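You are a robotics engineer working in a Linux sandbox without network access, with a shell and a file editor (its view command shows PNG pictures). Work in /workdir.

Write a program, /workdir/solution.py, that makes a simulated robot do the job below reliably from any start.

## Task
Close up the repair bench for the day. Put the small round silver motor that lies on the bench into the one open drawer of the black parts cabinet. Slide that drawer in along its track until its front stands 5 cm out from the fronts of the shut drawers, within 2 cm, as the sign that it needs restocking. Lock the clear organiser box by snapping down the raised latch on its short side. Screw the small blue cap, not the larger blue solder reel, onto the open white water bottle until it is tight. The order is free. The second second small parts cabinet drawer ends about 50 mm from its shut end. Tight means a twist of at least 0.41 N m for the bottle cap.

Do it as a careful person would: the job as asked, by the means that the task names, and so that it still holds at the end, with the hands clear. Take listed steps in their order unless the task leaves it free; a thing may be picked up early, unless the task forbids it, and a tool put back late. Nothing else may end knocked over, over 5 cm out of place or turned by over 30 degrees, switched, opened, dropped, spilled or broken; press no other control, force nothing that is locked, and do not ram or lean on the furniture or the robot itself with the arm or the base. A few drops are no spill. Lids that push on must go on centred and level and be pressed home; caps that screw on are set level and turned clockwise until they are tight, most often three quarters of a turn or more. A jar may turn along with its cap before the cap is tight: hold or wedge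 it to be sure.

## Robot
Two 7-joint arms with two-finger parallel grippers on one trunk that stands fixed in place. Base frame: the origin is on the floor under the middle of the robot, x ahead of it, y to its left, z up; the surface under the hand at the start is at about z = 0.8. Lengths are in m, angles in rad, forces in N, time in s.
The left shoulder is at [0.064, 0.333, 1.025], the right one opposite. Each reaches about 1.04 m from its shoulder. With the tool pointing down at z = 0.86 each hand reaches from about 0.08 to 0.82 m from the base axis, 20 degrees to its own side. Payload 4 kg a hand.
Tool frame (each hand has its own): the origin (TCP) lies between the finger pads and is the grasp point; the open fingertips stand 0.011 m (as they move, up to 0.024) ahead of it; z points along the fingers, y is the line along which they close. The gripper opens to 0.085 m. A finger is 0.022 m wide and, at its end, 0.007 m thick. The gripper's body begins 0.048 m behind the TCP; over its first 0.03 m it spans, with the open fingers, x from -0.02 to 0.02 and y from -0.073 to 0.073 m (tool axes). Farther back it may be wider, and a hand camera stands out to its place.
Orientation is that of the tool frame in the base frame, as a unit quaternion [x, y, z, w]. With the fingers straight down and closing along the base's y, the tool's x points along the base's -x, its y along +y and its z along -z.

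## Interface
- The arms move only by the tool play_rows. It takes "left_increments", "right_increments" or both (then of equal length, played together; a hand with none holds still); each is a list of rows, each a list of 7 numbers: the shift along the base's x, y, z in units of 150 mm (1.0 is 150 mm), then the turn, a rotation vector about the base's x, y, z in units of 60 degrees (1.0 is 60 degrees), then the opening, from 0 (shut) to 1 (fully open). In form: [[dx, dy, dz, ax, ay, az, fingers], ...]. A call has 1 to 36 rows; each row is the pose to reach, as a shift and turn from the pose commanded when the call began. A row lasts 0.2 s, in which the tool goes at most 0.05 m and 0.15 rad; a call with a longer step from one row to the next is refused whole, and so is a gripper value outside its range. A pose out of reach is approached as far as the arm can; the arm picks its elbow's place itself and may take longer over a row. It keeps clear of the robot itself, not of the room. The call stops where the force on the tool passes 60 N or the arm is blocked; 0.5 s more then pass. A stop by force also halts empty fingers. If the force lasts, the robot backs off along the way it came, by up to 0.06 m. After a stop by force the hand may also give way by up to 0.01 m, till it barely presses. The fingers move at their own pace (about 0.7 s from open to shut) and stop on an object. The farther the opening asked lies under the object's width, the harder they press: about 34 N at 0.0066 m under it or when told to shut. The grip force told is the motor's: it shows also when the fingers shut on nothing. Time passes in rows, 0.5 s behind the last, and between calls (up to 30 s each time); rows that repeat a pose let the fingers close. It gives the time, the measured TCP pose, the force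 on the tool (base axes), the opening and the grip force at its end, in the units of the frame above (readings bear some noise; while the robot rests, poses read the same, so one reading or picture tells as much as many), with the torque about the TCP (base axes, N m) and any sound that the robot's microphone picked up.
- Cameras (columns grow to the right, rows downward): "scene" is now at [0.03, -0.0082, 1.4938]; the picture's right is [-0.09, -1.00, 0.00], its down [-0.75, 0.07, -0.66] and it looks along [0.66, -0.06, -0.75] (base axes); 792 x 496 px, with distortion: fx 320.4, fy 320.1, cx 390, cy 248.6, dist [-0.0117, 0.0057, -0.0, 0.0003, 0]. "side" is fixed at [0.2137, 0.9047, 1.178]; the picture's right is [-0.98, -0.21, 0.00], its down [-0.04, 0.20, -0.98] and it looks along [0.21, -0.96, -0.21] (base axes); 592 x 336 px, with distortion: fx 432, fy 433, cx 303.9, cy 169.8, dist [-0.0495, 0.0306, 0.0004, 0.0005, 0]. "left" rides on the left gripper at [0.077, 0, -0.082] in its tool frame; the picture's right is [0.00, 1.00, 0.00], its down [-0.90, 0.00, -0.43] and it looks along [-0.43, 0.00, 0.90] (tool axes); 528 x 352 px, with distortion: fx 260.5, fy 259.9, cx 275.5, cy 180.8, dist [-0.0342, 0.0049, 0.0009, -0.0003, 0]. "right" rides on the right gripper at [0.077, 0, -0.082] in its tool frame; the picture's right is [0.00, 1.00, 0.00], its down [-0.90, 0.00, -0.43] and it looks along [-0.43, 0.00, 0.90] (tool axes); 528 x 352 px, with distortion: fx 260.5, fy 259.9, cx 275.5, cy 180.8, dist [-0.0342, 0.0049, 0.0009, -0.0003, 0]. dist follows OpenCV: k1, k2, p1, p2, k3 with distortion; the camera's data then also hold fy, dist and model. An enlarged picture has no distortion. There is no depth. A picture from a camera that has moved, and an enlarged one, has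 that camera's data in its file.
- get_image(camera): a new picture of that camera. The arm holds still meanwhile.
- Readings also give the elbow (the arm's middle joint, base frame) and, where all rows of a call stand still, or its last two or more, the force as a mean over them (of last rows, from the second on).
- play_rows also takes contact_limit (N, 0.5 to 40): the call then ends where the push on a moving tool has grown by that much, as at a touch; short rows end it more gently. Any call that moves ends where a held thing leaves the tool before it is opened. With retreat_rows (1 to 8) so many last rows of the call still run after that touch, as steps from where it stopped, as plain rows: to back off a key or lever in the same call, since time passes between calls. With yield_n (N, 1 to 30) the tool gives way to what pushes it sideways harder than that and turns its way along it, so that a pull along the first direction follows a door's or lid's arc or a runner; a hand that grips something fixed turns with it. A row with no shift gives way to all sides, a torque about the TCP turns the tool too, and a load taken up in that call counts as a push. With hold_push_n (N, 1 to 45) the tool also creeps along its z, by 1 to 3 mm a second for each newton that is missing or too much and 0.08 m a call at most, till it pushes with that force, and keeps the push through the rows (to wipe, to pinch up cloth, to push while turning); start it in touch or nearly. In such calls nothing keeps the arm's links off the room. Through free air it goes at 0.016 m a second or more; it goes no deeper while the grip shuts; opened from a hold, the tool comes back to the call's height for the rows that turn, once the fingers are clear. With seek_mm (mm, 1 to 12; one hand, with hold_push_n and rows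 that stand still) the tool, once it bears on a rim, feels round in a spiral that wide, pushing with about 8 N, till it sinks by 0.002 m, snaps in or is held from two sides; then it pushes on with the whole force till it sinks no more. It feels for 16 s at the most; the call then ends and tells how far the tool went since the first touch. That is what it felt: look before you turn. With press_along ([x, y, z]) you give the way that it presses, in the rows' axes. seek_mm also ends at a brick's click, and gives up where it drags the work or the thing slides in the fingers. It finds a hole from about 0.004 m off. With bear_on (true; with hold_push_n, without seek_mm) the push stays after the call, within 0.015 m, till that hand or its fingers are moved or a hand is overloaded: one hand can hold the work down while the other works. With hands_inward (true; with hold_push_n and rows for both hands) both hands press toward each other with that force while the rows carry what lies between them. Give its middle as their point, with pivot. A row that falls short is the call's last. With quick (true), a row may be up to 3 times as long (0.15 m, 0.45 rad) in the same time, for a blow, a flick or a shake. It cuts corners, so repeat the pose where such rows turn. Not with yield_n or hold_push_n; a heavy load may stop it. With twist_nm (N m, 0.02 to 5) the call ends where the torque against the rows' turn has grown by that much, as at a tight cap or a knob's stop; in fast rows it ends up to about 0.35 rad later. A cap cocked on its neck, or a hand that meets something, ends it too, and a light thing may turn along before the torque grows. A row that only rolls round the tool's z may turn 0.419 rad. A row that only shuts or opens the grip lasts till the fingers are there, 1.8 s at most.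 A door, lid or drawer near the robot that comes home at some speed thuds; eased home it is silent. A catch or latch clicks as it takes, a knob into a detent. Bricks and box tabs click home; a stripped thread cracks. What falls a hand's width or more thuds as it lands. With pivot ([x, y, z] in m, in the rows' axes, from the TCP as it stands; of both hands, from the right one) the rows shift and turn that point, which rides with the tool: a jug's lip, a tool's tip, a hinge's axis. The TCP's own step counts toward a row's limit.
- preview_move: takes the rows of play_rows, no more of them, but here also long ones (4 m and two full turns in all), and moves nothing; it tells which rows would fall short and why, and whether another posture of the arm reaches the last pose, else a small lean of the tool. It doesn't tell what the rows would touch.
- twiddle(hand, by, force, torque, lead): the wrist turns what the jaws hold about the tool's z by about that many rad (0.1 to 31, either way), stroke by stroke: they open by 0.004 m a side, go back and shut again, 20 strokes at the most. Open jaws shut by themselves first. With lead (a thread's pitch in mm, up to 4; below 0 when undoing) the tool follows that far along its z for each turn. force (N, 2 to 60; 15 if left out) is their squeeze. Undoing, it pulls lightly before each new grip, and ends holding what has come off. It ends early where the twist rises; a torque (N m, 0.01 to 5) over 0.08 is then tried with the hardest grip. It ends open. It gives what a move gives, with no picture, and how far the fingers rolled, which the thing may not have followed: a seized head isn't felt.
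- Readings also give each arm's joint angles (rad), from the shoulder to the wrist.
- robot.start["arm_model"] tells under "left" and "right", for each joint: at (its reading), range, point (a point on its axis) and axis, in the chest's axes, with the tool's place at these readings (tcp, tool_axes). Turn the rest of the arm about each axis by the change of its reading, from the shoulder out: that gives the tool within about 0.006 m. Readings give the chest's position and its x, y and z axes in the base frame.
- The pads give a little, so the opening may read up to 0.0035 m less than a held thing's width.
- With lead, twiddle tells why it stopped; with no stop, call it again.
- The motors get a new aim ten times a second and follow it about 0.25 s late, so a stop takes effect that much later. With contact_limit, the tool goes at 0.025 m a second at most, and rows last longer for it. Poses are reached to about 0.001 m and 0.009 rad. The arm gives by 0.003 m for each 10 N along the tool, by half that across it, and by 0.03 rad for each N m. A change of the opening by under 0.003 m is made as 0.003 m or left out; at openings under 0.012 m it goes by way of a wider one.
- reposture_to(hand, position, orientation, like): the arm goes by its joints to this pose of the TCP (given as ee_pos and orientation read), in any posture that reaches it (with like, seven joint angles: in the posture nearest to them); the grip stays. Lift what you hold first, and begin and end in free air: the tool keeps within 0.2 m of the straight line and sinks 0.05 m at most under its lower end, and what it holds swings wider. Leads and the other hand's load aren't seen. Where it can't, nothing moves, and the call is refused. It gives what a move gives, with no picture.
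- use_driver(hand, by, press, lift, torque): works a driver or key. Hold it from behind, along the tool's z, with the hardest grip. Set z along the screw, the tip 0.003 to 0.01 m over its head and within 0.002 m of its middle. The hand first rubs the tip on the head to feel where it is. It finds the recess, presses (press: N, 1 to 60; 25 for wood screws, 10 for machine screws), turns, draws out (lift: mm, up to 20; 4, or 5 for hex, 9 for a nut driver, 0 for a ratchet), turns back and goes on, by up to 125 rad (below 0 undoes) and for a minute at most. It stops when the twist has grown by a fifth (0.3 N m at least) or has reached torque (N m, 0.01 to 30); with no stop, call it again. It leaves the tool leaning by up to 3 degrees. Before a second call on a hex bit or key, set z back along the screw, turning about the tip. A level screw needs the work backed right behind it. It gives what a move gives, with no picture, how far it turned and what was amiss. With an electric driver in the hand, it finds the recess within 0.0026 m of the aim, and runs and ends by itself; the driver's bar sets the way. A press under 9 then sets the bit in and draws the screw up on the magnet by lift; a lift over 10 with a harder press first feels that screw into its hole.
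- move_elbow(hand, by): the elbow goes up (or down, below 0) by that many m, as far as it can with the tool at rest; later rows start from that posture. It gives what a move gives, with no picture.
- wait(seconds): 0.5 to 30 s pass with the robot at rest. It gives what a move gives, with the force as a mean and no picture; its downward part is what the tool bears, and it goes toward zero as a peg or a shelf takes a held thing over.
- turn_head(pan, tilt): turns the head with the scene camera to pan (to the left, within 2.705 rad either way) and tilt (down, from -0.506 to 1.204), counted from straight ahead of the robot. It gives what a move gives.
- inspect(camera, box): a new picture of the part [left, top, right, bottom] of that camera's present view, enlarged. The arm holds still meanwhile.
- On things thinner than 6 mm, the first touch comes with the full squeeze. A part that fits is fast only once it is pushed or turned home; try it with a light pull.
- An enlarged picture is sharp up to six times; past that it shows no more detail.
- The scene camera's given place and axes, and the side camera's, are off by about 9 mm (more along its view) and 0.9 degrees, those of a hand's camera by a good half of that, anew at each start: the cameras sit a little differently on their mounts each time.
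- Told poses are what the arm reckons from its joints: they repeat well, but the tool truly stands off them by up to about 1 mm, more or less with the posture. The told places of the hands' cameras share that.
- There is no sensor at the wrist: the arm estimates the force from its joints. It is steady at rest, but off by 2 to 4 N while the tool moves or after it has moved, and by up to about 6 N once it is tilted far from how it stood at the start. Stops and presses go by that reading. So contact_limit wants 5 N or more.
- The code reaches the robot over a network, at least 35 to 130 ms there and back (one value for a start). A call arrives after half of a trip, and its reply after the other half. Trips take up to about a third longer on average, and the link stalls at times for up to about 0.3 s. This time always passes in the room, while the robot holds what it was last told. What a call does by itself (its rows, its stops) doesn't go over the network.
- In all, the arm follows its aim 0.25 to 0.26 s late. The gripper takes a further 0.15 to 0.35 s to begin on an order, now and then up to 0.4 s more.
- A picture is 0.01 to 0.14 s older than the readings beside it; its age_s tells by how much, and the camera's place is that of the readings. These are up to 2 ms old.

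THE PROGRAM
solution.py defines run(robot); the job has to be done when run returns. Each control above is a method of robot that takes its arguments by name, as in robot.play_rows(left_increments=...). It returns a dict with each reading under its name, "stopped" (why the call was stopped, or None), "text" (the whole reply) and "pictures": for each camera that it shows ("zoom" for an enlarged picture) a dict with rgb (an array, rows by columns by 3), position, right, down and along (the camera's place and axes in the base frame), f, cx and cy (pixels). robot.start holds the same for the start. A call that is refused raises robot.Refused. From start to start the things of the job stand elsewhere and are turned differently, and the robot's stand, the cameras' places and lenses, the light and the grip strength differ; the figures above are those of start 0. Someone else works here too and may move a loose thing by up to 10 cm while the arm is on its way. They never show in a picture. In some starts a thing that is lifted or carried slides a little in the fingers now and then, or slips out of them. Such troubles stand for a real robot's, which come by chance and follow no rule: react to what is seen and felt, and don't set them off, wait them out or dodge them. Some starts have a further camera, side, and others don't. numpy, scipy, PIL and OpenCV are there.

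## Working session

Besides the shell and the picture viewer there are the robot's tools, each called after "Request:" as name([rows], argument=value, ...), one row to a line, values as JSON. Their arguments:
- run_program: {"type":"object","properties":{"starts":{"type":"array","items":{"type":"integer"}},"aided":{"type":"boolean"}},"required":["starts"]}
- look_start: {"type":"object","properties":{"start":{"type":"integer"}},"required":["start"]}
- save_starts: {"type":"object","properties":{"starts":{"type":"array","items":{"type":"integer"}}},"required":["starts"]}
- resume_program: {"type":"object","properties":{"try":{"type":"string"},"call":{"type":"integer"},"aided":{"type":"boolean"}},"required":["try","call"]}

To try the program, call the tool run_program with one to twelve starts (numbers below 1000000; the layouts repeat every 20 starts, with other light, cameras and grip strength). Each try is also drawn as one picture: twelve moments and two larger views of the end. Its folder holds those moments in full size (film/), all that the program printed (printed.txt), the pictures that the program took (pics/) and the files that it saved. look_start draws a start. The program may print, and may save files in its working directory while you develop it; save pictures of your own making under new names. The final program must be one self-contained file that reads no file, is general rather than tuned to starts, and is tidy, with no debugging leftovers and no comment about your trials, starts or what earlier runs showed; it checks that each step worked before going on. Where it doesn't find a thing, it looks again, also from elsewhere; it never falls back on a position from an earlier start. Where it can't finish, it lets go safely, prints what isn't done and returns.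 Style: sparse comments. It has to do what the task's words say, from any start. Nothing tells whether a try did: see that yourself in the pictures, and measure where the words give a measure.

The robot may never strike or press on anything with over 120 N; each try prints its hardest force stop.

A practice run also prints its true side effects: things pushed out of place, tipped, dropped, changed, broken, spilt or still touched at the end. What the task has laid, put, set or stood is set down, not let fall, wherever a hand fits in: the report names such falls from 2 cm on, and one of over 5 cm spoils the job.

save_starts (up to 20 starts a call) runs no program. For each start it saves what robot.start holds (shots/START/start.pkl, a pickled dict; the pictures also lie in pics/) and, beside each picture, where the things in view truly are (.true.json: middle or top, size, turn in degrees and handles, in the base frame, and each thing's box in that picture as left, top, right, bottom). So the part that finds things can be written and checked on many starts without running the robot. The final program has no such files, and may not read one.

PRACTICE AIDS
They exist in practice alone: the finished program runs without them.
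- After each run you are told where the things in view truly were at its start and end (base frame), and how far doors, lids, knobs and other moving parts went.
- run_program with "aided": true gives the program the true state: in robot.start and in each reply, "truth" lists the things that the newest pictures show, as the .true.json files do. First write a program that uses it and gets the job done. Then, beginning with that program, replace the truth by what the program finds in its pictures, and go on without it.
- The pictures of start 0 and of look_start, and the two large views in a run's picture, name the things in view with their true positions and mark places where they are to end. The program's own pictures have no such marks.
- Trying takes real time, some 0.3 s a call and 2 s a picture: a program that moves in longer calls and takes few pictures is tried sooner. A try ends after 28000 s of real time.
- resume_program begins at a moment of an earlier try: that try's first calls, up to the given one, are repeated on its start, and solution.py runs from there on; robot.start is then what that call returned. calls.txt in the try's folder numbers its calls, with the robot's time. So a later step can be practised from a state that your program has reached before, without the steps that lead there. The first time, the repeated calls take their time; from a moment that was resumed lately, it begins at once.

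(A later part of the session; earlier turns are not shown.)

```bash
cd /workdir; cat solution.py | sed -n 1,640p
```

```text
"""Closes up the repair bench: locks the box, stores the motor, sets the drawer and caps the bottle."""
import collections
import itertools

import cv2
import numpy as np
from scipy.ndimage import gaussian_filter1d
from scipy.optimize import least_squares
from scipy.spatial.transform import Rotation as Rot

UP = np.array([0.0, 0.0, 1.0])
STILL = [(np.zeros(3), np.zeros(3))] * 3
OPEN, FINGER_W = 0.085, 0.022
CAMERA_AT, CAMERA_ALONG = np.array([0.077, 0, -0.082]), np.array([-0.43, 0, 0.903])
FREE_AIR = 0.34  # over the bench; a hand travels at this height or above
LEANS = (0, 0.12, -0.12, 0.24, -0.24, 0.4, -0.4, 0.6, -0.6, 0.8)
HOVER = 0.09  # over a thing, for the last look at it
TRIES = 6
BENCH_RGB = np.array([140, 133, 120])  # the bench's colour in a picture that is well exposed and has no cast
TIPPING_YAW = 1.95  # the way the right hand leans when it has to turn the cap over

# The x and y looked at, then the hand's yaw, lean and bearing of the lean; mirrored for the right hand.
CALIBRATION_VIEWS = ((0.55, 0.15, -2.1, 0, 0), (0.6, 0.05, -1.0, 0.5, 0), (0.6, 0.1, 0.1, 0.65, -0.7),
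                     (0.55, 0.2, 1.2, 0.4, 0.6), (0.62, 0.1, 0.2, 0.9, 0.1))
# The angle off the cabinet's normal and the hand's height.
CABINET_VIEWS = ((-0.45, 0.36), (-0.1, 0.34), (0.2, 0.4), (0.05, 0.47), (-0.28, 0.44), (-0.6, 0.46),
                 (-0.28, 0.34), (0.1, 0.34), (0.35, 0.46))

# Sizes of the things; heights count from the bench.
MOTOR_R = 0.010
CAP_R, CAP_H, CAP_EDGE_Z = 0.0167, 0.016, 0.0153
BOTTLE_R, SHOULDER_Z, RING_R, RING_Z, RIM_Z, CAPPED_Z = 0.043, 0.168, 0.017, 0.2115, 0.228, 0.232
LID_L, LID_W, LID_Z = 0.118, 0.076, 0.046  # half length and half width
LABEL_W, FLOOR_UNDER_LABEL = 0.064, 0.046

DRAWER_OUT = 0.05
TWIST, TIGHT = 0.62, 0.5  # N m aimed at and accepted, with a margin over the 0.41 that is asked

Found = collections.namedtuple("Found", "score at yaw")
Drawer = collections.namedtuple("Drawer", "label inward out")
Thing = collections.namedtuple("Thing", "name see level step enough")


class Trouble(Exception):
    """A step did not go as it should."""


class Refusal(Trouble):
    """The robot would not make a move."""


# ---------------------------------------------------------------- geometry

def heading(angle):
    return np.array([np.cos(angle), np.sin(angle), 0.0])


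def bearing(v):
    return np.arctan2(v[1], v[0])


def apart(a, b):
    return np.hypot(a[0] - b[0], a[1] - b[1])


def at_height(p, z):
    return np.array([p[0], p[1], z])


def floats(values):
    return [float(v) for v in values]


def groups(items, near):
    result = []
    for item in items:
        group = next((g for g in result if near(g[0], item)), None)
        if group is None:
            result.append([item])
        else:
            group.append(item)
    return result


def attitude(yaw, lean=0.0, toward=None):
    """Fingers down with the camera on the side `yaw`, then leant to point `toward` a bearing."""
    axis = np.cross(heading(yaw if toward is None else toward), UP)
    return Rot.from_rotvec(lean * axis) * spin(yaw) * Rot.from_quat([1, 0, 0, 0])


def spin(angle):
    return Rot.from_rotvec(angle * UP)


def camera_yaw(R):
    return bearing(R.apply([1, 0, 0]))


def tip_reach(width):
    """How far the fingertips stand ahead of the TCP at this opening."""
    return np.sqrt(0.0575 ** 2 - (width / 2 - 0.0057) ** 2) - 0.0332


def hand_balls(p, R, width):
    """The hand and wrist as balls: their middles and radii."""
    tip, half = tip_reach(width), width / 2
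    balls = [(0.08, 0, -0.094, 0.024), (-0.036, 0, -0.098, 0.024), (0, 0, -0.09, 0.039), (0, 0, -0.125, 0.041)]
    balls += [(0, 0, -z, 0.046) for z in (0.16, 0.2, 0.24)] + [(0, 0, -z, 0.06) for z in (0.27, 0.31)]
    for s in (-1, 1):
        balls += [(0, s * (half + 0.004), tip - 0.012, 0.012), (0, s * (half + 0.018), tip - 0.048, 0.018),
                  (0, s * 0.054, -0.064, 0.019), (0.062, s * 0.028, -0.147, 0.024)]
    balls = np.array(balls)
    return p + R.apply(balls[:, :3]), balls[:, 3]


def camera_pose(target, R, distance):
    """The tool's pose that has `target` in the middle of its camera's picture."""
    return target - R.apply(CAMERA_ALONG * distance + CAMERA_AT), R


# ---------------------------------------------------------------- cameras

class View:
    """A picture with its camera's data, corrected by the error of the camera's mount."""

    def __init__(self, data, mount):
        self.rgb = np.ascontiguousarray(data["rgb"])
        self.size = np.array(self.rgb.shape[1::-1])
        self.K = np.array([[data["f"], 0, data["cx"]], [0, data.get("fy", data["f"]), data["cy"]], [0, 0, 1]])
        self.dist = np.array(data.get("dist", np.zeros(5)), float)
        axes = Rot.from_matrix(np.array([data["right"], data["down"], data["along"]]).T)
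        self.pos = data["position"] + axes.apply(mount[:3])
        self.R = (axes * Rot.from_rotvec(mount[3:])).as_matrix()

    def project(self, points):
        d = (points - self.pos) @ self.R
        xy = d[..., :2] / np.maximum(d[..., 2:], 1e-3)
        r2 = np.minimum((xy ** 2).sum(-1, keepdims=True), 3)
        k1, k2, p1, p2 = self.dist[:4]
        xy = xy * (1 + k1 * r2 + k2 * r2 ** 2 + 2 * (xy @ [p2, p1])[..., None]) + r2 * [p2, p1]
        return xy * np.diag(self.K)[:2] + self.K[:2, 2]

    def rays(self, pixels):
        xy = cv2.undistortPoints(np.asarray(pixels, float).reshape(-1, 1, 2), self.K, self.dist)[:, 0]
        d = np.c_[xy, np.ones(len(xy))] @ self.R.T
        return d / np.linalg.norm(d, axis=1, keepdims=True)

    def on_level(self, pixels, z):
        d = self.rays(pixels)
        return self.pos + d * (z - self.pos[2]) / d[:, 2:]


def meet(pa, da, pb, db):
    """Where pairs of rays come nearest, and by what angle they miss each other."""
    n = np.cross(da, db)
    nn = np.maximum((n * n).sum(-1), 1e-9)
    s = (np.cross(pb - pa, db) * n).sum(-1) / nn
    t = (np.cross(pb - pa, da) * n).sum(-1) / nn
    miss = (n @ (pb - pa)) / np.sqrt(nn) / np.hypot(s, t)
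    return (pa + da * s[..., None] + pb + db * t[..., None]) / 2, np.where((s > 0.05) & (t > 0.05), miss, 1.0)


def calibrate(pictures):
    """The mount's error and the bench's height, from pictures that one hand took in several poses."""
    sift = cv2.SIFT_create(2500, contrastThreshold=0.008)
    found = [sift.detectAndCompute(cv2.cvtColor(p["rgb"], cv2.COLOR_RGB2GRAY), None) for p in pictures]
    pixels = [cv2.KeyPoint_convert(keys) - 0.25 for keys, _ in found]  # SIFT's doubling shifts them
    pairs = []
    for i, j in itertools.combinations(range(len(pictures)), 2):
        matches = cv2.BFMatcher().knnMatch(found[i][1], found[j][1], k=2)
        good = np.array([(a.queryIdx, a.trainIdx) for a, b in matches if a.distance < 0.75 * b.distance])
        if len(good) >= 8:
            pairs.append((i, j, pixels[i][good[:, 0]], pixels[j][good[:, 1]]))
    if len(pairs) < 3:
        raise Trouble("a hand's camera saw too little to be calibrated")

    def cross(mount):
        v = [View(p, mount) for p in pictures]
        met = [meet(v[i].pos, v[i].rays(a), v[j].pos, v[j].rays(b)) for i, j, a, b in pairs]
        return np.hstack([m[0][:, 2] for m in met]), np.hstack([m[1] for m in met])

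    def gaps(x):
        v = [View(p, x[:6]) for p in pictures]
        return np.vstack([v[i].on_level(a, x[6]) - v[j].on_level(b, x[6]) for i, j, a, b in pairs])[:, :2]

    mount = np.zeros(6)
    for scale in (0.008, 0.002):
        mount = least_squares(lambda m: np.r_[cross(m)[1] / scale, m / 0.02], mount, loss="cauchy", x_scale=0.005).x
    heights, miss = cross(mount)
    heights = heights[np.abs(miss) < 0.003]
    x = np.r_[mount, max(heights, key=lambda z: np.sum(np.abs(heights - z) < 0.0015))]
    for limit in (0.003, 0.0015):
        flat = np.linalg.norm(gaps(x), axis=1) < limit
        x = least_squares(lambda x: gaps(x)[flat].ravel() / 0.0003, x, loss="cauchy", x_scale=0.005).x
    return x[:6], x[6]


# ---------------------------------------------------------------- seeing

def ramp(values, low, high):
    return np.clip((values - low) / (high - low), 0, 1).astype(np.float32)


def blueness(rgb):
    return ramp(np.log((rgb[..., 2] + 10.0) / (rgb[..., 0] + 10.0)), 0.12, 0.42)


def thin_lines(image):
    return cv2.morphologyEx(image.astype(np.float32), cv2.MORPH_TOPHAT, np.ones((5, 5)))


def block(near, far, half):
    return lambda u, v: (near <= u) & (u <= far) & (np.abs(v) <= half)


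def ring(inner, outer, at=0.0):
    return lambda u, v: (inner <= np.hypot(u - at, v)) & (np.hypot(u - at, v) <= outer)


def without(shape, hole):
    return lambda u, v: shape(u, v) & ~hole(u, v)


def better(*finds):
    return max(finds, key=lambda found: found.score)


class Plan:
    """Views laid out on one level as seen from above, with cues that hardly depend on the light."""

    def __init__(self, views, middle, half, step, skip=()):
        lines = [np.arange(-h, h, step) for h in np.broadcast_to(half, 2)]
        self.step, self.grid = step, np.stack(np.meshgrid(*lines, [0.0]), -1)[:, :, 0] + middle
        rgb = np.zeros(self.grid.shape, np.uint8)
        for view in views:
            pixels = view.project(self.grid).astype(np.float32)
            cv2.remap(view.rgb, pixels, None, cv2.INTER_LINEAR, rgb, cv2.BORDER_TRANSPARENT)
        self.allowed = seen = rgb.any(axis=2)
        if not seen.any():
            raise Trouble("a place to look at was out of the camera's view")
        for place in skip:
            self.allowed = self.allowed & (self.distances(place) > 0.04)
        log = np.log(rgb + np.float32(10))
        light, warmth = log.mean(axis=2), log[..., 0] - log[..., 2]
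        burnt = rgb[..., 0] == rgb.max()
        self.light = light - np.median(light[seen])
        self.warmth = np.where(seen, warmth - max(np.percentile(warmth[seen & ~burnt], 60), 0.1), 0)
        self.white = np.maximum(ramp(self.light, 0, 0.25), burnt)
        self.blue = blueness(rgb) * (rgb[..., 2] >= rgb[..., 1])
        self.grey = ramp(self.warmth, -0.04, -0.14) * ramp(self.warmth, -0.5, -0.35)
        self.brass = ramp(self.warmth, 0.05, 0.3)
        self.bare = ramp(np.abs(self.warmth), 0.12, 0.07) * ramp(self.light, -1.0, -0.7)
        self.bare[burnt & (self.light < 0.15)] = 1  # the bench itself is burnt out there

    def distances(self, place):
        return np.linalg.norm((self.grid - place)[..., :2], axis=2)

    def mask(self, shape, yaw, reach=None):
        n = (len(self.grid) - 1) / 2 if reach is None else int(reach / self.step)
        x, y = np.meshgrid(*[np.arange(-n, n + 1) * self.step] * 2)
        return shape(x * np.cos(yaw) + y * np.sin(yaw), y * np.cos(yaw) - x * np.sin(yaw))

    def match(self, parts, reach, yaws=(0.0,)):
        """Where the cues, each averaged over its part of a shape, have the largest weighted product."""
        n = int(reach / self.step)
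        best = Found(-1, None, None)
        for yaw in yaws:
            score = self.allowed[n:-n, n:-n]
            for cue, part, weight in parts:
                mask = self.mask(part, yaw, reach).astype(np.float32)
                score = score * np.abs(cv2.matchTemplate(cue, mask / mask.sum(), cv2.TM_CCORR)) ** weight
            if score.max() > best.score:
                best = Found(score.max(), self.grid[n:, n:][np.unravel_index(score.argmax(), score.shape)], yaw)
        return best


def see_motor(plan):
    """A grey can with a brass weight before it, or on top if it stands. The yaw points to the weight."""
    lying = [(plan.grey, block(-0.007, 0.007, 0.009), 1), (plan.brass, block(0.0125, 0.0175, 0.0065), 0.5),
             (plan.bare, ring(0.017, 0.022, 0.004), 3)]
    standing = [(plan.grey, without(ring(0, 0.0095), block(0, 1, 1)), 1), (plan.brass, block(0.002, 0.007, 0.005), 1),
                (plan.bare, ring(0.0125, 0.017), 6)]
    return better(plan.match(lying, 0.027, np.arange(0, 2 * np.pi, min(0.2, 150 * plan.step))),
                  plan.match(standing, 0.018, np.arange(0, 2 * np.pi, 0.4)))


def see_cap(plan):
    """A blue disc that is smaller than the solder reel. Only on its side does it have a yaw, that of its axis."""
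    flat = plan.match([(plan.blue, ring(0, 0.016), 3), (1 - plan.blue, ring(0.019, 0.024), 1.5)], 0.025)
    ends = without(block(-0.008, 0.008, 0.026), block(-1, 1, 0.021))
    faces = without(block(-0.017, 0.017, 0.012), block(-0.012, 0.012, 1))
    parts = [(plan.blue, block(-0.007, 0.007, 0.016), 6), (1 - plan.blue, ends, 4), (1 - plan.blue, faces, 2)]
    return better(flat._replace(yaw=None), plan.match(parts, 0.028, np.arange(0, np.pi, 0.2)))


def is_upright(cap, views):
    """Lying flat, and evenly lit rather than hollow."""
    plan = Plan(views, cap.at + CAP_H / 2 * UP, 0.02, 0.0005)
    radii = plan.distances(cap.at)
    shade = np.percentile(plan.light[radii < 0.016], 90) - np.percentile(plan.light[radii < 0.012], 25)
    return cap.yaw is None and shade < 0.25


def see_neck(plan):
    """The open bottle: a thin blue collar on a white shoulder, round a darker mouth."""
    collar = ramp(thin_lines(-plan.warmth), 0.05, 0.2)
    plain = (1 - plan.blue) * (1 - collar)
    white = plan.white * plain
    halves = [lambda u, v, a=a: ring(0.015, 0.0175)(u, v) & (u * np.cos(a) + v * np.sin(a) > 0.004)
              for a in np.arange(4) * np.pi / 2]
    parts = [(plain, ring(0, 0.012), 3), (1 - white, ring(0, 0.015), 0.3),
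             (plain, ring(0.02, 0.03), 3), (white, ring(0.02, 0.038), 1)]
    return plan.match(parts + [(collar, half, 0.25) for half in halves], 0.039)


def see_capped(plan):
    """The cap on the bottle's white shoulder."""
    white = plan.white * (1 - plan.blue)
    parts = [(plan.blue, ring(0, CAP_R), 1), (1 - plan.blue, ring(0.02, 0.026), 1), (white, ring(0.02, 0.03), 1)]
    return plan.match(parts, 0.031)


def see_lid(plan):
    """The clear box: a grey rectangle with a bright outline."""
    def lid(margin):
        return block(-LID_L - margin, LID_L + margin, LID_W + margin)

    lines = ramp(thin_lines(plan.light), 0.04, 0.15)
    parts = [(lines, without(lid(0.002), lid(-0.002)), 1), (plan.grey, lid(0), 1),
             (plan.bare, without(lid(0.02), lid(0.008)), 1)]
    return plan.match(parts, 0.17, np.arange(0, np.pi, 0.025))


def see_latch(views, hinge, yaw):
    """The raised latch: a pale flap with bare bench round it. Its place is that of its hinge."""
    plan = Plan(views, hinge, 0.06, 0.0005)
    pale, flap = ramp(plan.warmth, -0.03, -0.08), block(0.002, 0.022, 0.018)
    parts = [(pale, flap, 1), (1 - pale, block(0.0235, 0.029, 0.018), 1),
             (1 - pale, without(block(0.008, 0.022, 0.025), flap), 1)]
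    found = plan.match(parts, 0.04, [yaw])
    return found if found.score > 0.7 and abs((found.at - hinge) @ heading(yaw)) < 0.008 else None


MOTOR = Thing("motor", see_motor, MOTOR_R, 0.0013, 0.23)
CAP = Thing("cap", see_cap, CAP_H / 2, 0.0013, 0.7)
NECK = Thing("bottle's neck", see_neck, RING_Z, 0.0012, 0.11)
CAPPED = Thing("capped bottle", see_capped, CAPPED_Z - CAP_H / 4, 0.001, 0.4)
BOX = Thing("organiser box", see_lid, LID_Z, 0.002, 0.2)


def fit_outline(view, outline, firmness):
    """The offsets `x` that lay an outline on a blue thing's edge. `outline(x)` gives points and their outward ways."""
    blue = cv2.GaussianBlur(view.rgb[..., 2] - view.rgb[..., 0].astype(np.float32), None, 1.2)
    x = np.zeros(len(firmness))
    for reach in (0.012, 0.006, 0.002, 0.001):
        points, ways = outline(x)
        pixels = view.project(points[:, None] + ways[:, None] * np.arange(-reach, reach, 0.00005)[:, None])
        profiles = cv2.remap(blue, pixels.astype(np.float32), None, cv2.INTER_LINEAR)
        steepest = gaussian_filter1d(profiles, 4, order=1, mode="nearest").argmin(axis=1)
        edge = pixels[np.arange(len(pixels)), steepest]
        normals = (view.project(points + 0.001 * np.cross(ways, UP)) - view.project(points)) @ [[0, 1], [-1, 0]]
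        normals *= 2 * reach / (normals * (pixels[:, -1] - pixels[:, 0])).sum(axis=1, keepdims=True)

        def misses(x):
            return ((view.project(outline(x)[0]) - edge) * normals).sum(axis=1)

        x = least_squares(lambda x: np.r_[misses(x), x * firmness * reach], x,
                          loss="cauchy", f_scale=reach / 8, x_scale=0.001).x
    if np.mean((np.abs(misses(x)) < 0.0003) & (profiles[:, 0] - profiles[:, -1] > 12)) < 0.7:
        raise Trouble("a blue edge is not where it was seen before")
    return x


def fan(middle, half):
    return np.array([heading(middle + a) for a in np.linspace(-half, half, 60)])


def fit_circle(view, guess, side):
    """The middle of the level blue circle near `guess`, from its far (side 1) or near (-1) edge."""
    spokes = fan(bearing(side * (guess - view.pos)), 1.45)
    x, y, wider = fit_outline(view, lambda x: (guess + [x[0], x[1], 0] + spokes * (CAP_R + x[2]), spokes), [0, 0, 300])
    if abs(wider) > 0.0015:
        raise Trouble("a blue circle has not the size of the cap")
    return guess + [x, y, 0]


def fit_held_cap(view, middle, closing):
    """The middle of a cap that was taken level at `middle`, and how it has tilted about the closing line."""
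    far = fan(bearing(middle - view.pos), 1.2)
    spokes = np.vstack([far, -far])
    edges = spokes * CAP_R + np.repeat([CAP_EDGE_Z - CAP_H / 2, -CAP_H / 2], len(far))[:, None] * UP

    def outline(x):
        tilt = Rot.from_rotvec(closing * x[3] / CAP_R)
        return middle + x[:3] + tilt.apply(edges), tilt.apply(spokes)

    x = fit_outline(view, outline, [30, 30, 30, 100])
    return middle + x[:3], x[3] / CAP_R


def see_labels(view):
    """Rays to the middles of pale, wide patches with writing on them, and how far off their width puts them."""
    red, found = view.rgb[..., 0], []
    burnt = red.max()
    for level in burnt * np.arange(0.995, 0.32, -0.018):
        mask = (red > level).astype(np.uint8)
        for contour in cv2.findContours(mask, cv2.RETR_CCOMP, cv2.CHAIN_APPROX_SIMPLE)[0]:
            short, long = sorted(cv2.minAreaRect(contour)[1])
            if 25 < long and 3.2 * short < long < 14 * short and cv2.contourArea(contour) > 0.72 * long * short:
                inside = cv2.fillConvexPoly(np.zeros_like(mask), cv2.convexHull(contour), 1) > 0
                ink, paper = np.percentile(red[inside], [5, 80])
                if 0.45 < mask[inside].mean() < 0.95 and ink < (0.9 if paper == burnt else 0.78) * paper:
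                    pixels = np.argwhere(inside)[:, ::-1]
                    found.append((*pixels.mean(axis=0), np.sqrt(12 * np.linalg.eigvalsh(np.cov(pixels.T))[1])))
    labels = []
    for group in groups(found, lambda a, b: apart(a, b) < 5):
        if len(group) > 2:
            u, v, width = np.median(group, axis=0)
            ray = view.rays([u, v])[0]
            labels.append((ray, LABEL_W * view.K[0, 0] / width / (ray @ view.R[:, 2])))
    return labels


def see_cabinet(views):
    """Roughly where the labels crowd, or None."""
    points = [view.pos + ray * far for view in views for ray, far in see_labels(view)]
    crowds = [[q for q in points if np.linalg.norm(q - p) < 0.2] for p in points]
    crowd = max(crowds, key=len, default=[])
    return np.median(crowd, axis=0) if len(crowd) >= 4 else None


def place_labels(views):
    """The places of the labels on which at least three views agree."""
    seen = [(view.pos, ray, far) for view in views for ray, far in see_labels(view)]

    def votes(point):
        ways = [((point - pos) / far, ray) for pos, ray, far in seen]
        return sum(np.linalg.norm(np.cross(way, ray)) < 0.006 and abs(way @ ray - 1) < 0.18 for way, ray in ways)

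    met = [meet(pa, a, pb, b) for (pa, a, _), (pb, b, _) in itertools.combinations(seen, 2) if apart(pa, pb) > 0.05]
    points = sorted((p for p, miss in met if abs(miss) < 0.006 and votes(p) >= 3), key=votes, reverse=True)
    return np.array([np.median(group, axis=0) for group in groups(points, lambda a, b: np.linalg.norm(a - b) < 0.012)])


def see_drawer(views):
    """The drawer whose label stands out from the plane of the others in one of their rows, or None."""
    labels = place_labels(views)
    planes = [labels[np.abs((labels - a) @ heading(bearing(b - a) + np.pi / 2)) < 0.006]
              for a, b in itertools.combinations(labels, 2) if apart(a, b) > 0.08]
    shut = max(planes, key=len, default=[])
    if len(shut) < 5:
        return None
    middle = shut.mean(axis=0)
    inward = np.r_[np.linalg.svd((shut - middle)[:, :2])[2][1], 0]
    inward *= np.sign(inward @ (middle - views[0].pos))
    out = (middle - labels) @ inward * (np.abs(labels[:, 2:] - shut[:, 2]).min(axis=1) < 0.004)
    return Drawer(labels[out.argmax()], inward, out.max()) if out.max() > 0.015 else None


# ---------------------------------------------------------------- moving

class Arm:
    def __init__(self, rig, name):
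        self.rig, self.name, self.side = rig, name, 1 if name == "left" else -1
        model, chest = rig.last["arm_model"][name], np.array(rig.last["chest position"])
        self.at, self.range = np.array(model["at"]), np.array(model["range"])
        self.points, self.axes = np.array(model["point"]) + chest, np.array(model["axis"])
        self.tcp, self.tool = np.array(model["tcp"]) + chest, np.array(model["tool_axes"]).T
        self.shoulder = self.points[1]
        self.opening = OPEN
        self.taken_at = None  # the pose in which the hand took what it carries

    def read(self, what):
        return self.rig.last[f"{self.name}_{what}"]

    @property
    def p(self):
        return np.array(self.read("ee_pos"))

    @property
    def R(self):
        return Rot.from_quat(self.read("orientation"))

    @property
    def width(self):
        return self.read("gripper_width")

    def outward(self, p):
        return bearing(p - self.shoulder)

    def forward(self, q):
        R, t, points, axes = np.eye(3), np.zeros(3), [], []
        turns = Rot.from_rotvec(self.axes * (q - self.at)[:, None]).as_matrix()
        for turn, point, axis in zip(turns, self.points, self.axes):
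            points.append(R @ point + t)
            axes.append(R @ axis)
            t, R = t + R @ (point - turn @ point), R @ turn
        return R @ self.tcp + t, R @ self.tool, np.array(points), np.array(axes)

    def posture(self, p, R):
        """Joint angles with the elbow up for this pose, and how far they keep from their limits."""
        q = np.array([-self.side * self.outward(p - R.apply([0, 0, 0.31])), 0.5, 0, 1.4, 0, 1.2, 0])
        free = [0, 1, 3, 4, 5, 6]
        for _ in range(60):
            tcp, tool, points, axes = self.forward(q)
            error = np.r_[p - tcp, 0.3 * (R * Rot.from_matrix(tool).inv()).as_rotvec()]
            if np.linalg.norm(error) < 1e-3:
                if q[5] < 0:
                    q[4:] = q[4] + np.pi, -q[5], q[6] + np.pi
                q = (q + np.pi) % (2 * np.pi) - np.pi
                return q, min(*(q - self.range[:, 0]), *(self.range[:, 1] - q), q[3] - 0.2)
            J = np.c_[np.cross(axes, tcp - points), 0.3 * axes].T[:, free]
            step = np.linalg.solve(J.T @ J + 1e-4 * np.eye(6), J.T @ error)
            q[free] += step * min(1, 0.4 / np.abs(step).max())
        return q, -1

    def aloft(self, p, R):
        """The place in free air over `p`, drawn in if it would be out of reach."""
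        high = self.rig.above(p)
        places = (high - back * heading(self.outward(p)) for back in (0, 0.02, 0.04, 0.06))
        return next((place for place in places if self.posture(place, R)[1] > 0.2), high)

    def ease(self, p, R):
        """The least room in the joints on the way down to this pose."""
        return min(self.posture(p, R)[1], self.posture(self.aloft(p, R), R)[1])

    def easiest(self, poses):
        """The first of the poses that leaves the joints ample room, or else the one that leaves most."""
        return max(poses, key=lambda pose: min(self.ease(*pose), 0.5))

    def play(self, steps, **options):
        """Steps are (shift, turn) from the present pose."""
        rows = [floats([*shift / 0.15, *turn / (np.pi / 3), min(1, self.opening / OPEN)]) for shift, turn in steps]
        return self.rig.call("play_rows", **{f"{self.name}_increments": rows}, **options)

    def grip(self, opening):
        self.opening = opening
        self.play(STILL)

    def slide(self, p, R=None, speed=0.2, **options):
        """A straight move that may be stopped; gives the reply."""
        R = self.R if R is None else R
        while True:
            shift, turn = p - self.p, (R * self.R.inv()).as_rotvec()
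            n = int(max(np.linalg.norm(shift) / (0.2 * speed), np.linalg.norm(turn) / 0.14)) + 1
            steps = [(shift * i / n, turn * i / n) for i in range(1, min(n, 35) + 1)]
            reply = self.play(steps + steps[-1:], **options)
            if n <= 35 or reply["stopped"] or np.linalg.norm(p - self.p) > np.linalg.norm(shift):
                return reply

    def move(self, p, R=None, **options):
        """A straight move that has to arrive."""
        R = self.R if R is None else R
        for _ in range(3):
            stopped = self.slide(p, R, **options)["stopped"]
            if np.linalg.norm(p - self.p) < (0.004 if stopped else 0.002) and (R * self.R.inv()).magnitude() < 0.05:
                return
            if stopped:
                break
        raise Trouble(f"the {self.name} hand was stopped on its way")

    def settle(self, p, R):
        """Moves until the hand stands right at `p`."""
        for _ in range(4):
            self.move(p, R, speed=0.1)
            if apart(p, self.p) < 0.0003:
                return

    def roll(self, angle, **options):
        """Turns clockwise as seen from above, by 3.6 rad at most."""
        n = int(abs(angle) / 0.1) + 1
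        return self.play([(np.zeros(3), -UP * angle * i / n) for i in range(1, min(n, 36) + 1)], **options)

    def twist(self):
        """The torque against a clockwise turn, at rest."""
        return self.rig.call("wait", seconds=0.5)[f"{self.name}_wrist_torque"][2]

    def rise(self):
        """Up into free air; a hand that leans too far for that straightens on the way."""
        if self.p[2] < self.rig.bench + FREE_AIR - 0.02:
            R = self.R
            if self.posture(self.aloft(self.p, R), R)[1] < 0:
                self.move(self.p + 0.04 * UP)
                R = attitude(bearing(R.apply([0, 1, 0])) + np.pi / 2)
            self.move(self.aloft(self.p, R), R)

    def travel(self, p, R):
        """To a pose by way of the free air above the bench; a long way down ends at a touch."""
        if self.ease(p, R) < 0.05:
            raise Trouble(f"a place is out of the {self.name} arm's reach")
        self.rise()
        high = self.aloft(p, R)
        if np.linalg.norm(high - self.p) > 0.003 or (R * self.R.inv()).magnitude() > 0.02:
            try:
                self.reposture(high, R)
            except Refusal:
                self.move(high)
                self.reposture(high, R)
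        self.move(p, R, **({"contact_limit": 15} if high[2] - p[2] > 0.1 else {}))

    def reposture(self, p, R):
        pose = dict(position=floats(p), orientation=floats(R.as_quat()), like=floats(self.posture(p, R)[0]))
        if self.rig.call("reposture_to", hand=self.name, **pose)["stopped"]:
            raise Trouble(f"the {self.name} hand was stopped, or lost what it carried")

    def park(self):
        self.travel(np.array([0.36, 0.58 * self.side, self.rig.bench + FREE_AIR]), attitude(0.7 * self.side))

    def take(self, p, R, width):
        """Goes down to `p` and grips a thing of about this width."""
        self.grip(width + 0.016)
        self.move(p + 0.03 * UP, R)
        self.slide(p, R, contact_limit=10)
        if self.p[2] > p[2] + 0.008:
            raise Trouble(f"the {self.name} fingers came down on something")
        self.grip(0)
        self.taken_at = self.p, self.R
        self.check_load(width)

    def lift(self):
        self.move(self.p + 0.03 * UP, speed=0.05)

    def is_held_down(self):
        """Takes the push off, and tries a light pull."""
        self.slide(self.p + 0.002 * UP)
        return bool(self.slide(self.p + 0.01 * UP, contact_limit=6)["stopped"])

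    def check_load(self, width):
        if abs(self.width - width) > 0.004:
            raise Trouble(f"the {self.name} hand does not hold what it should")

    def release(self, margin=0.016):
        self.grip(self.width + margin)
        self.taken_at = None

    def set_down(self, p, R):
        """Lowers the load from just over `p` until it stands, and lets go."""
        self.move(p + 0.02 * UP, R)
        if self.width < 0.004:
            raise Trouble(f"the {self.name} hand has lost its load")
```

```bash
cd /workdir; cat solution.py | sed -n 640,1000p
```

```text
            raise Trouble(f"the {self.name} hand has lost its load")
        self.slide(p - 0.002 * UP, R, contact_limit=6)
        self.release()

    def let_go(self):
        """Puts back what the hand carries, and leaves it open in free air."""
        if self.taken_at is not None and self.width > 0.004:
            p, R = self.taken_at
            if apart(p, self.p) > 0.01:
                self.travel(p + 0.02 * UP, R)
            self.set_down(p, R)
        elif self.opening == 0 and self.width > 0.004:
            self.release()
        self.taken_at = None
        self.rise()
        if self.opening < OPEN:
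            self.grip(OPEN)


class Rig:
    """The robot, and what it has seen of the bench."""

    def __init__(self, robot):
        self.robot, self.last = robot, robot.start
        self.left, self.right = Arm(self, "left"), Arm(self, "right")
        self.mounts = {camera: np.zeros(6) for camera in ("left", "right", "scene")}
        self.gains = {camera: BENCH_RGB / np.median(robot.start["pictures"][camera]["rgb"], axis=(0, 1))
                      for camera in self.mounts}
        self.bench = 0.8
        self.overview = self.bottle = self.drawer = self.empty_drawer = None
        self.latch_clicked = self.cap_started = False
        self.failures = 0  # of the present step

    def call(self, name, **arguments):
        try:
            self.last = getattr(self.robot, name)(**arguments)
        except self.robot.Refused as refusal:
            raise Refusal(f"a move was refused: {refusal}") from refusal
        return self.last

    def above(self, p):
        return at_height(p, max(p[2], self.bench + FREE_AIR))

    def shift_camera(self, arm, shift):
        """Corrects the place of a hand's camera by a shift in the base frame."""
        self.mounts[arm.name][:3] += View(self.picture(arm.name), np.zeros(6)).R.T @ shift

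    def balanced(self, camera, data):
        """A picture without its camera's own brightness and cast; what is burnt out stays colourless."""
        gains = self.gains[camera]
        return {**data, "rgb": np.minimum(data["rgb"] * gains, 255 * min(1, *gains)).round().astype(np.uint8)}

    def picture(self, camera):
        return self.balanced(camera, self.robot.get_image(camera=camera)["pictures"][camera])

    def enlarged(self, camera, corner, span):
        box = [int(v) for v in (*corner, *(corner + span))]
        zoom = self.robot.inspect(camera=camera, box=box)["pictures"]["zoom"]
        return View(self.balanced(camera, zoom), self.mounts[camera])

    def look(self, arm, at, half):
        """The hand camera's whole picture, and an enlargement that reaches `half` to each side of `at`."""
        whole = View(self.picture(arm.name), self.mounts[arm.name])
        share = 2 * half * whole.K[0, 0] / np.linalg.norm(at - whole.pos) / whole.size[1]
        span = whole.size * np.clip(share, 1 / 6, 0.9)
        return [whole, self.enlarged(arm.name, np.clip(whole.project(at) - span / 2, 0, whole.size - span), span)]

    def circle(self, arm, guess, side):
        return fit_circle(self.look(arm, guess, 0.035)[1], guess, side)

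    def scan(self, camera, n):
        """The whole picture and its n by n enlarged parts."""
        whole = View(self.picture(camera), self.mounts[camera])
        span = whole.size * 1.1 / n
        corners = itertools.product(*[np.linspace(0, room, n) for room in whole.size - span])
        return [whole] + [self.enlarged(camera, np.array(corner), span) for corner in corners]

    def overhead(self, arm, p):
        """Looks down on a place from high up, as steeply as the arm allows."""
        lean = min(1.6 * apart(p, arm.shoulder), 0.44)
        arm.travel(*camera_pose(at_height(p, self.bench + 0.05), attitude(arm.outward(p), lean), 0.45))

    def surveys(self, arm):
        """Views of the bench: the head's last ones, new ones, and then the hand's from several places."""
        if self.overview is not None:
            yield self.overview
        self.left.park()
        self.right.park()
        self.call("turn_head", pan=0.0, tilt=0.85)
        self.overview = self.scan("scene", 3)
        yield self.overview
        for x, y in ((0.4, 0.0), (0.35, 0.3), (0.55, 0.25), (0.55, -0.05), (0.35, -0.2)):
            self.overhead(arm, np.array([x, y * arm.side, 0]))
            yield self.scan(arm.name, 2)

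    def spot(self, thing, views, near, half, step=None, skip=(), strictness=1.0):
        found = thing.see(Plan(views, at_height(near, self.bench + thing.level), half, step or thing.step, skip))
        return found if found.score > strictness * thing.enough else None

    def guesses(self, arm, thing):
        """Places where a thing may be, from one survey after another."""
        tried = []
        for survey in self.surveys(arm):
            for _ in range(2):
                guess = self.spot(thing, survey, (0.5, 0), (0.42, 0.75), skip=tried[-4:], strictness=0.6)
                if guess is not None:
                    tried.append(guess.at)
                    yield guess.at

    def locate(self, arm, thing, half=0.15, known=None):
        """Finds a thing and confirms it from above; gives the find and the views of it."""
        for guess in itertools.chain([] if known is None else [known], self.guesses(arm, thing)):
            try:
                self.overhead(arm, guess)
            except Trouble:
                continue
            views = self.look(arm, at_height(guess, self.bench + thing.level), min(half, 0.17))
            self.note_bottle(views, guess)
            found = self.spot(thing, views, guess, half)
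            if found is not None:
                return found, views
        raise Trouble(f"the {thing.name} was not found")

    def note_bottle(self, views, near):
        found = self.spot(NECK, views, near, 0.25)
        if found is not None:
            self.bottle = found.at

    def clearance(self, p, R, width):
        """The gap between the hand and the bottle."""
        if self.bottle is None:
            return np.inf
        middles, radii = hand_balls(p, R, width)
        lows = middles[:, 2] - radii / 2 - self.bench
        bottle = np.interp(lows, [SHOULDER_Z, RING_Z, RIM_Z + 0.02, RIM_Z + 0.1], [BOTTLE_R, RING_R, RING_R, -0.1])
        return np.min(np.linalg.norm((middles - self.bottle)[:, :2], axis=1) - radii - bottle)

    def roomiest(self, arm, poses, width):
        """The first of the poses that is in reach and well clear of the bottle, or else the clearest."""
        gaps = [min(self.clearance(p, R, width), 0.012) for p, R in poses]
        for margin, i in itertools.product((0.15, 0.06), np.argsort(np.negative(gaps), kind="stable")):
            if gaps[i] > 0.003 and arm.ease(*poses[i]) > margin:
                return poses[i]
        raise Trouble(f"there is no room for the {arm.name} hand")

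    def clear_place(self, arm, leaving):
        """The most open place on a strip before the robot, not counting the thing at `leaving`."""
        middle = np.array([0.355, -0.11, self.bench])
        self.overhead(arm, middle)
        plan = Plan(self.look(arm, middle, 0.2), middle, 0.2, 0.002)
        bare = (cv2.blur(plan.bare * plan.allowed, (5, 5)) > 0.4) | (plan.distances(leaving) < 0.04)
        room = cv2.distanceTransform(bare.astype(np.uint8), cv2.DIST_L2, 5) * plan.step
        room = np.minimum(room, (plan.distances(self.bottle) - 0.08) / 2) * plan.mask(block(-0.02, 0.02, 0.08), 0)
        return plan.grid[np.unravel_index(room.argmax(), room.shape)]

    def grasp_pose(self, middle, R, width):
        """The pose that has `middle` between the pads and the fingertips just off the bench."""
        edges = np.linspace(-FINGER_W / 2, FINGER_W / 2, 23)
        pad = R.apply([(x, 0, tip_reach(width) - back) for x in edges for back in np.arange(0, 0.035, 0.0005)])
        z = self.bench + 0.003 - pad[:, 2].min()
        touching = pad[np.abs(z + pad[:, 2] - middle[2]) < 0.002]
        return at_height(middle - touching.mean(axis=0), z), R

    def best_grasp(self, arm, middle, yaws, width, views):
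        """As upright a grasp as there is room for, with the fingers coming down on bare bench."""
        plan = Plan(views, middle, 0.04, 0.001)
        fingers = without(block(-0.013, 0.013, width / 2 + 0.017), block(-1, 1, width / 2 + 0.003))
        clutter = {yaw: max(0, 0.85 - plan.bare[plan.mask(fingers, yaw)].mean()) for yaw in yaws}
        choices = sorted(itertools.product(LEANS, yaws), key=lambda c: abs(c[0]) + 3 * clutter[c[1]])

        def grasps(*skews):
            return [self.grasp_pose(middle, attitude(yaw + s, lean), width) for lean, yaw in choices for s in skews]

        try:
            return self.roomiest(arm, grasps(0), width + 0.016)
        except Trouble:
            return self.roomiest(arm, grasps(0.25, -0.25), width + 0.016)


# ---------------------------------------------------------------- the steps

def get_ready(rig):
    """Calibrates both hand cameras and finds the bottle, which the hands have to keep clear of."""
    heights = []
    for arm, other in ((rig.left, rig.right), (rig.right, rig.left)):
        other.park()
        pictures = [rig.balanced(arm.name, rig.robot.start["pictures"][arm.name])]
        for x, y, yaw, lean, toward in CALIBRATION_VIEWS:
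            R = attitude(yaw * arm.side, lean, toward * arm.side)
            distance = (FREE_AIR + R.apply(CAMERA_AT)[2]) / -R.apply(CAMERA_ALONG)[2]
            arm.travel(*camera_pose(np.array([x, y * arm.side, rig.bench]), R, distance))
            pictures.append(rig.picture(arm.name))
        rig.mounts[arm.name], height = calibrate(pictures)
        heights.append(height)
    rig.bench = np.mean(heights)
    rig.bottle = rig.locate(rig.left, NECK)[0].at


def find_latch(rig):
    """The raised latch on one of the box's short sides, or None if looks from over both show none."""
    arm = rig.left
    lid, views = rig.locate(arm, BOX, 0.29)
    ends = [(lid.at + heading(yaw) * (LID_L + 0.003), yaw) for yaw in (lid.yaw, lid.yaw + np.pi)]
    latches = [see_latch(views, *end) for end in ends]
    for hinge, yaw in ends:
        if not any(latches):
            rig.overhead(arm, hinge)
            latches.append(see_latch(rig.look(arm, hinge, 0.07), hinge, yaw))
    return better(*filter(None, latches)) if any(latches) else None


def press_latch(rig, latch):
    """Presses the flap's tip down with the shut fingers until it clicks."""
    arm, out = rig.left, heading(latch.yaw)
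    attitudes = [attitude(latch.yaw + np.pi + turn, lean, latch.yaw + np.pi / 2)
                 for lean in (0, 0.3, -0.3) for turn in (0, 0.3, -0.3, 0.6, -0.6)]
    p, R = rig.roomiest(arm, [(latch.at + 0.023 * out, R) for R in attitudes], 0)
    arm.grip(0)
    arm.travel(p + 0.07 * UP, R)
    latch = see_latch(rig.look(arm, latch.at, 0.06), latch.at, latch.yaw)
    if latch is None:
        raise Trouble("the box is no longer where it was")
    for further in (0, 0.001, 0.002, 0.003):
        p = latch.at + (0.023 - further) * out
        arm.move(p + 0.04 * UP, R)
        reply = arm.slide(p - 3 * further * UP, R, contact_limit=15)
        rig.latch_clicked = "click" in str(reply.get("heard"))
        on_lid = arm.p[2] > p[2] + 0.02
        arm.move(p + 0.04 * UP, R)
        if rig.latch_clicked or on_lid:
            break
    arm.let_go()


def lock_box(rig):
    rig.right.park()
    latch = find_latch(rig)
    if latch is not None:
        press_latch(rig, latch)
        latch = find_latch(rig)
    if latch is not None or not rig.latch_clicked:
        raise Trouble("the latch was not seen and heard to snap down")


def measure_drawer(rig, target, facing):
    """Looks at the cabinet from one place after another until the open drawer is made out; or gives None."""
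    for arm in (rig.right, rig.left):
        views = []
        for turn, height in CABINET_VIEWS:
            p = at_height(target - 0.28 * heading(facing + turn), rig.bench + height)
            R = attitude(facing + 0.6 * turn, 1.05)
            if arm.ease(p, R) < 0.05:
                continue
            arm.travel(p, R)
            views.append(rig.look(arm, target, 0.15)[1])
            drawer = see_drawer(views)
            if drawer is not None:
                rig.left.park()
                return drawer
        arm.park()
    return None


def drawer_guesses(rig):
    """The open drawer as it was last seen, and then as it shows from where each survey has the cabinet."""
    yield rig.drawer
    for survey in rig.surveys(rig.right):
        cabinet = see_cabinet(survey)
        if cabinet is not None:
            yield measure_drawer(rig, cabinet, rig.right.outward(cabinet))


def find_drawer(rig):
    """Measures the open drawer from straight before it; it has to lie on the same track as the guess."""
    rig.left.park()
    for guess in filter(None, drawer_guesses(rig)):
        drawer = measure_drawer(rig, guess.label + guess.inward * guess.out / 2, bearing(guess.inward))
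        if drawer is not None and np.linalg.norm(np.cross(drawer.label - guess.label, drawer.inward)) < 0.015:
            rig.drawer = drawer
            return drawer
    raise Trouble("the open drawer was not found")


def pick_motor(rig):
    """Gives the height of the grasp over the bench."""
    arm, width = rig.right, 2 * MOTOR_R
    motor, views = rig.locate(arm, MOTOR)
    p, R = rig.best_grasp(arm, motor.at, [motor.yaw, motor.yaw + np.pi], width, views)
    arm.travel(p + 0.07 * UP, R)
    near = rig.spot(MOTOR, rig.look(arm, motor.at, 0.04), motor.at, 0.045, step=0.0005, strictness=0.45)
    if near is None or apart(near.at, motor.at) > 0.012:
        raise Trouble("the motor is no longer where it was")
    if np.cos(near.yaw - motor.yaw) > 0.9:
        R = spin(near.yaw - motor.yaw) * R
    arm.take(*rig.grasp_pose(near.at, R, width), width)
    arm.lift()
    return arm.taken_at[0][2] - rig.bench


def motor_in_drawer(rig, place, R):
    """Whether something has appeared in the drawer since the first look into it."""
    arm = rig.right
    arm.travel(arm.aloft(place, R), R)
    middle = place + 0.015 * rig.drawer.inward + MOTOR_R * UP
    views = rig.look(arm, middle, 0.08)
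    rig.empty_drawer = rig.empty_drawer or views
    before, now = (Plan(v, middle, 0.095, 0.0005) for v in (rig.empty_drawer, views))
    slack = np.ones((7, 7))
    change = np.maximum(now.light - cv2.dilate(before.light, slack), cv2.erode(before.light, slack) - now.light)
    inside = now.mask(block(-0.065, 0.08, 0.04), bearing(rig.drawer.inward))
    return now.match([(ramp(change * inside, 0.07, 0.2), ring(0, MOTOR_R), 1)], 0.011).score > 0.25


def store_motor(rig):
    arm = rig.right
    drawer = find_drawer(rig)
    R = attitude(bearing(drawer.inward), 0.44)
    place = drawer.label + 0.052 * drawer.inward - FLOOR_UNDER_LABEL * UP
    if motor_in_drawer(rig, place, R):
        return
    grasp_height = pick_motor(rig)
    arm.travel(place + 0.1 * UP, R)
    arm.check_load(2 * MOTOR_R)
    arm.slide(place + (grasp_height + 0.002) * UP, R, contact_limit=6)
    if arm.p[2] > place[2] + grasp_height + 0.03:
        raise Trouble("the hand was stopped above the drawer")
    arm.check_load(2 * MOTOR_R)
    arm.release(0.006)
    arm.move(place + 0.1 * UP, R, speed=0.05)
    arm.let_go()
    if not motor_in_drawer(rig, place, R):
        raise Trouble("the motor is not seen in the drawer")


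def set_drawer(rig):
    """Pushes the drawer in by its label, and measures it again."""
    arm = rig.right
    drawer = find_drawer(rig)
    excess = drawer.out - DRAWER_OUT
    if excess > 0.008:
        R = attitude(bearing(drawer.inward), 0.6)
        touch = drawer.label + 0.003 * UP - R.apply([FINGER_W / 2, 0, tip_reach(0)])
        before = touch - 0.025 * drawer.inward
        arm.grip(0)
        arm.travel(before, R)
        arm.slide(touch + excess * drawer.inward, R, contact_limit=25)
        arm.move(before, R)
        arm.let_go()
        drawer = find_drawer(rig)
    if abs(drawer.out - DRAWER_OUT) > 0.014:
        raise Trouble(f"the drawer stands {drawer.out * 100:.1f} cm out")


def cap_grasp(rig, cap, views):
    """The cap's middle, and the left hand's pose to take it across its width."""
    arm = rig.left
    if cap.yaw is None:
        # After a failure from another side, in case glare hid the cap's edge.
        turns = sorted(np.arange(-2.4, 2.5, 0.2), key=lambda a: abs(a - 1 + rig.failures % 4))
        middle, yaws = cap.at, arm.outward(cap.at) + np.array(turns)
    else:
```

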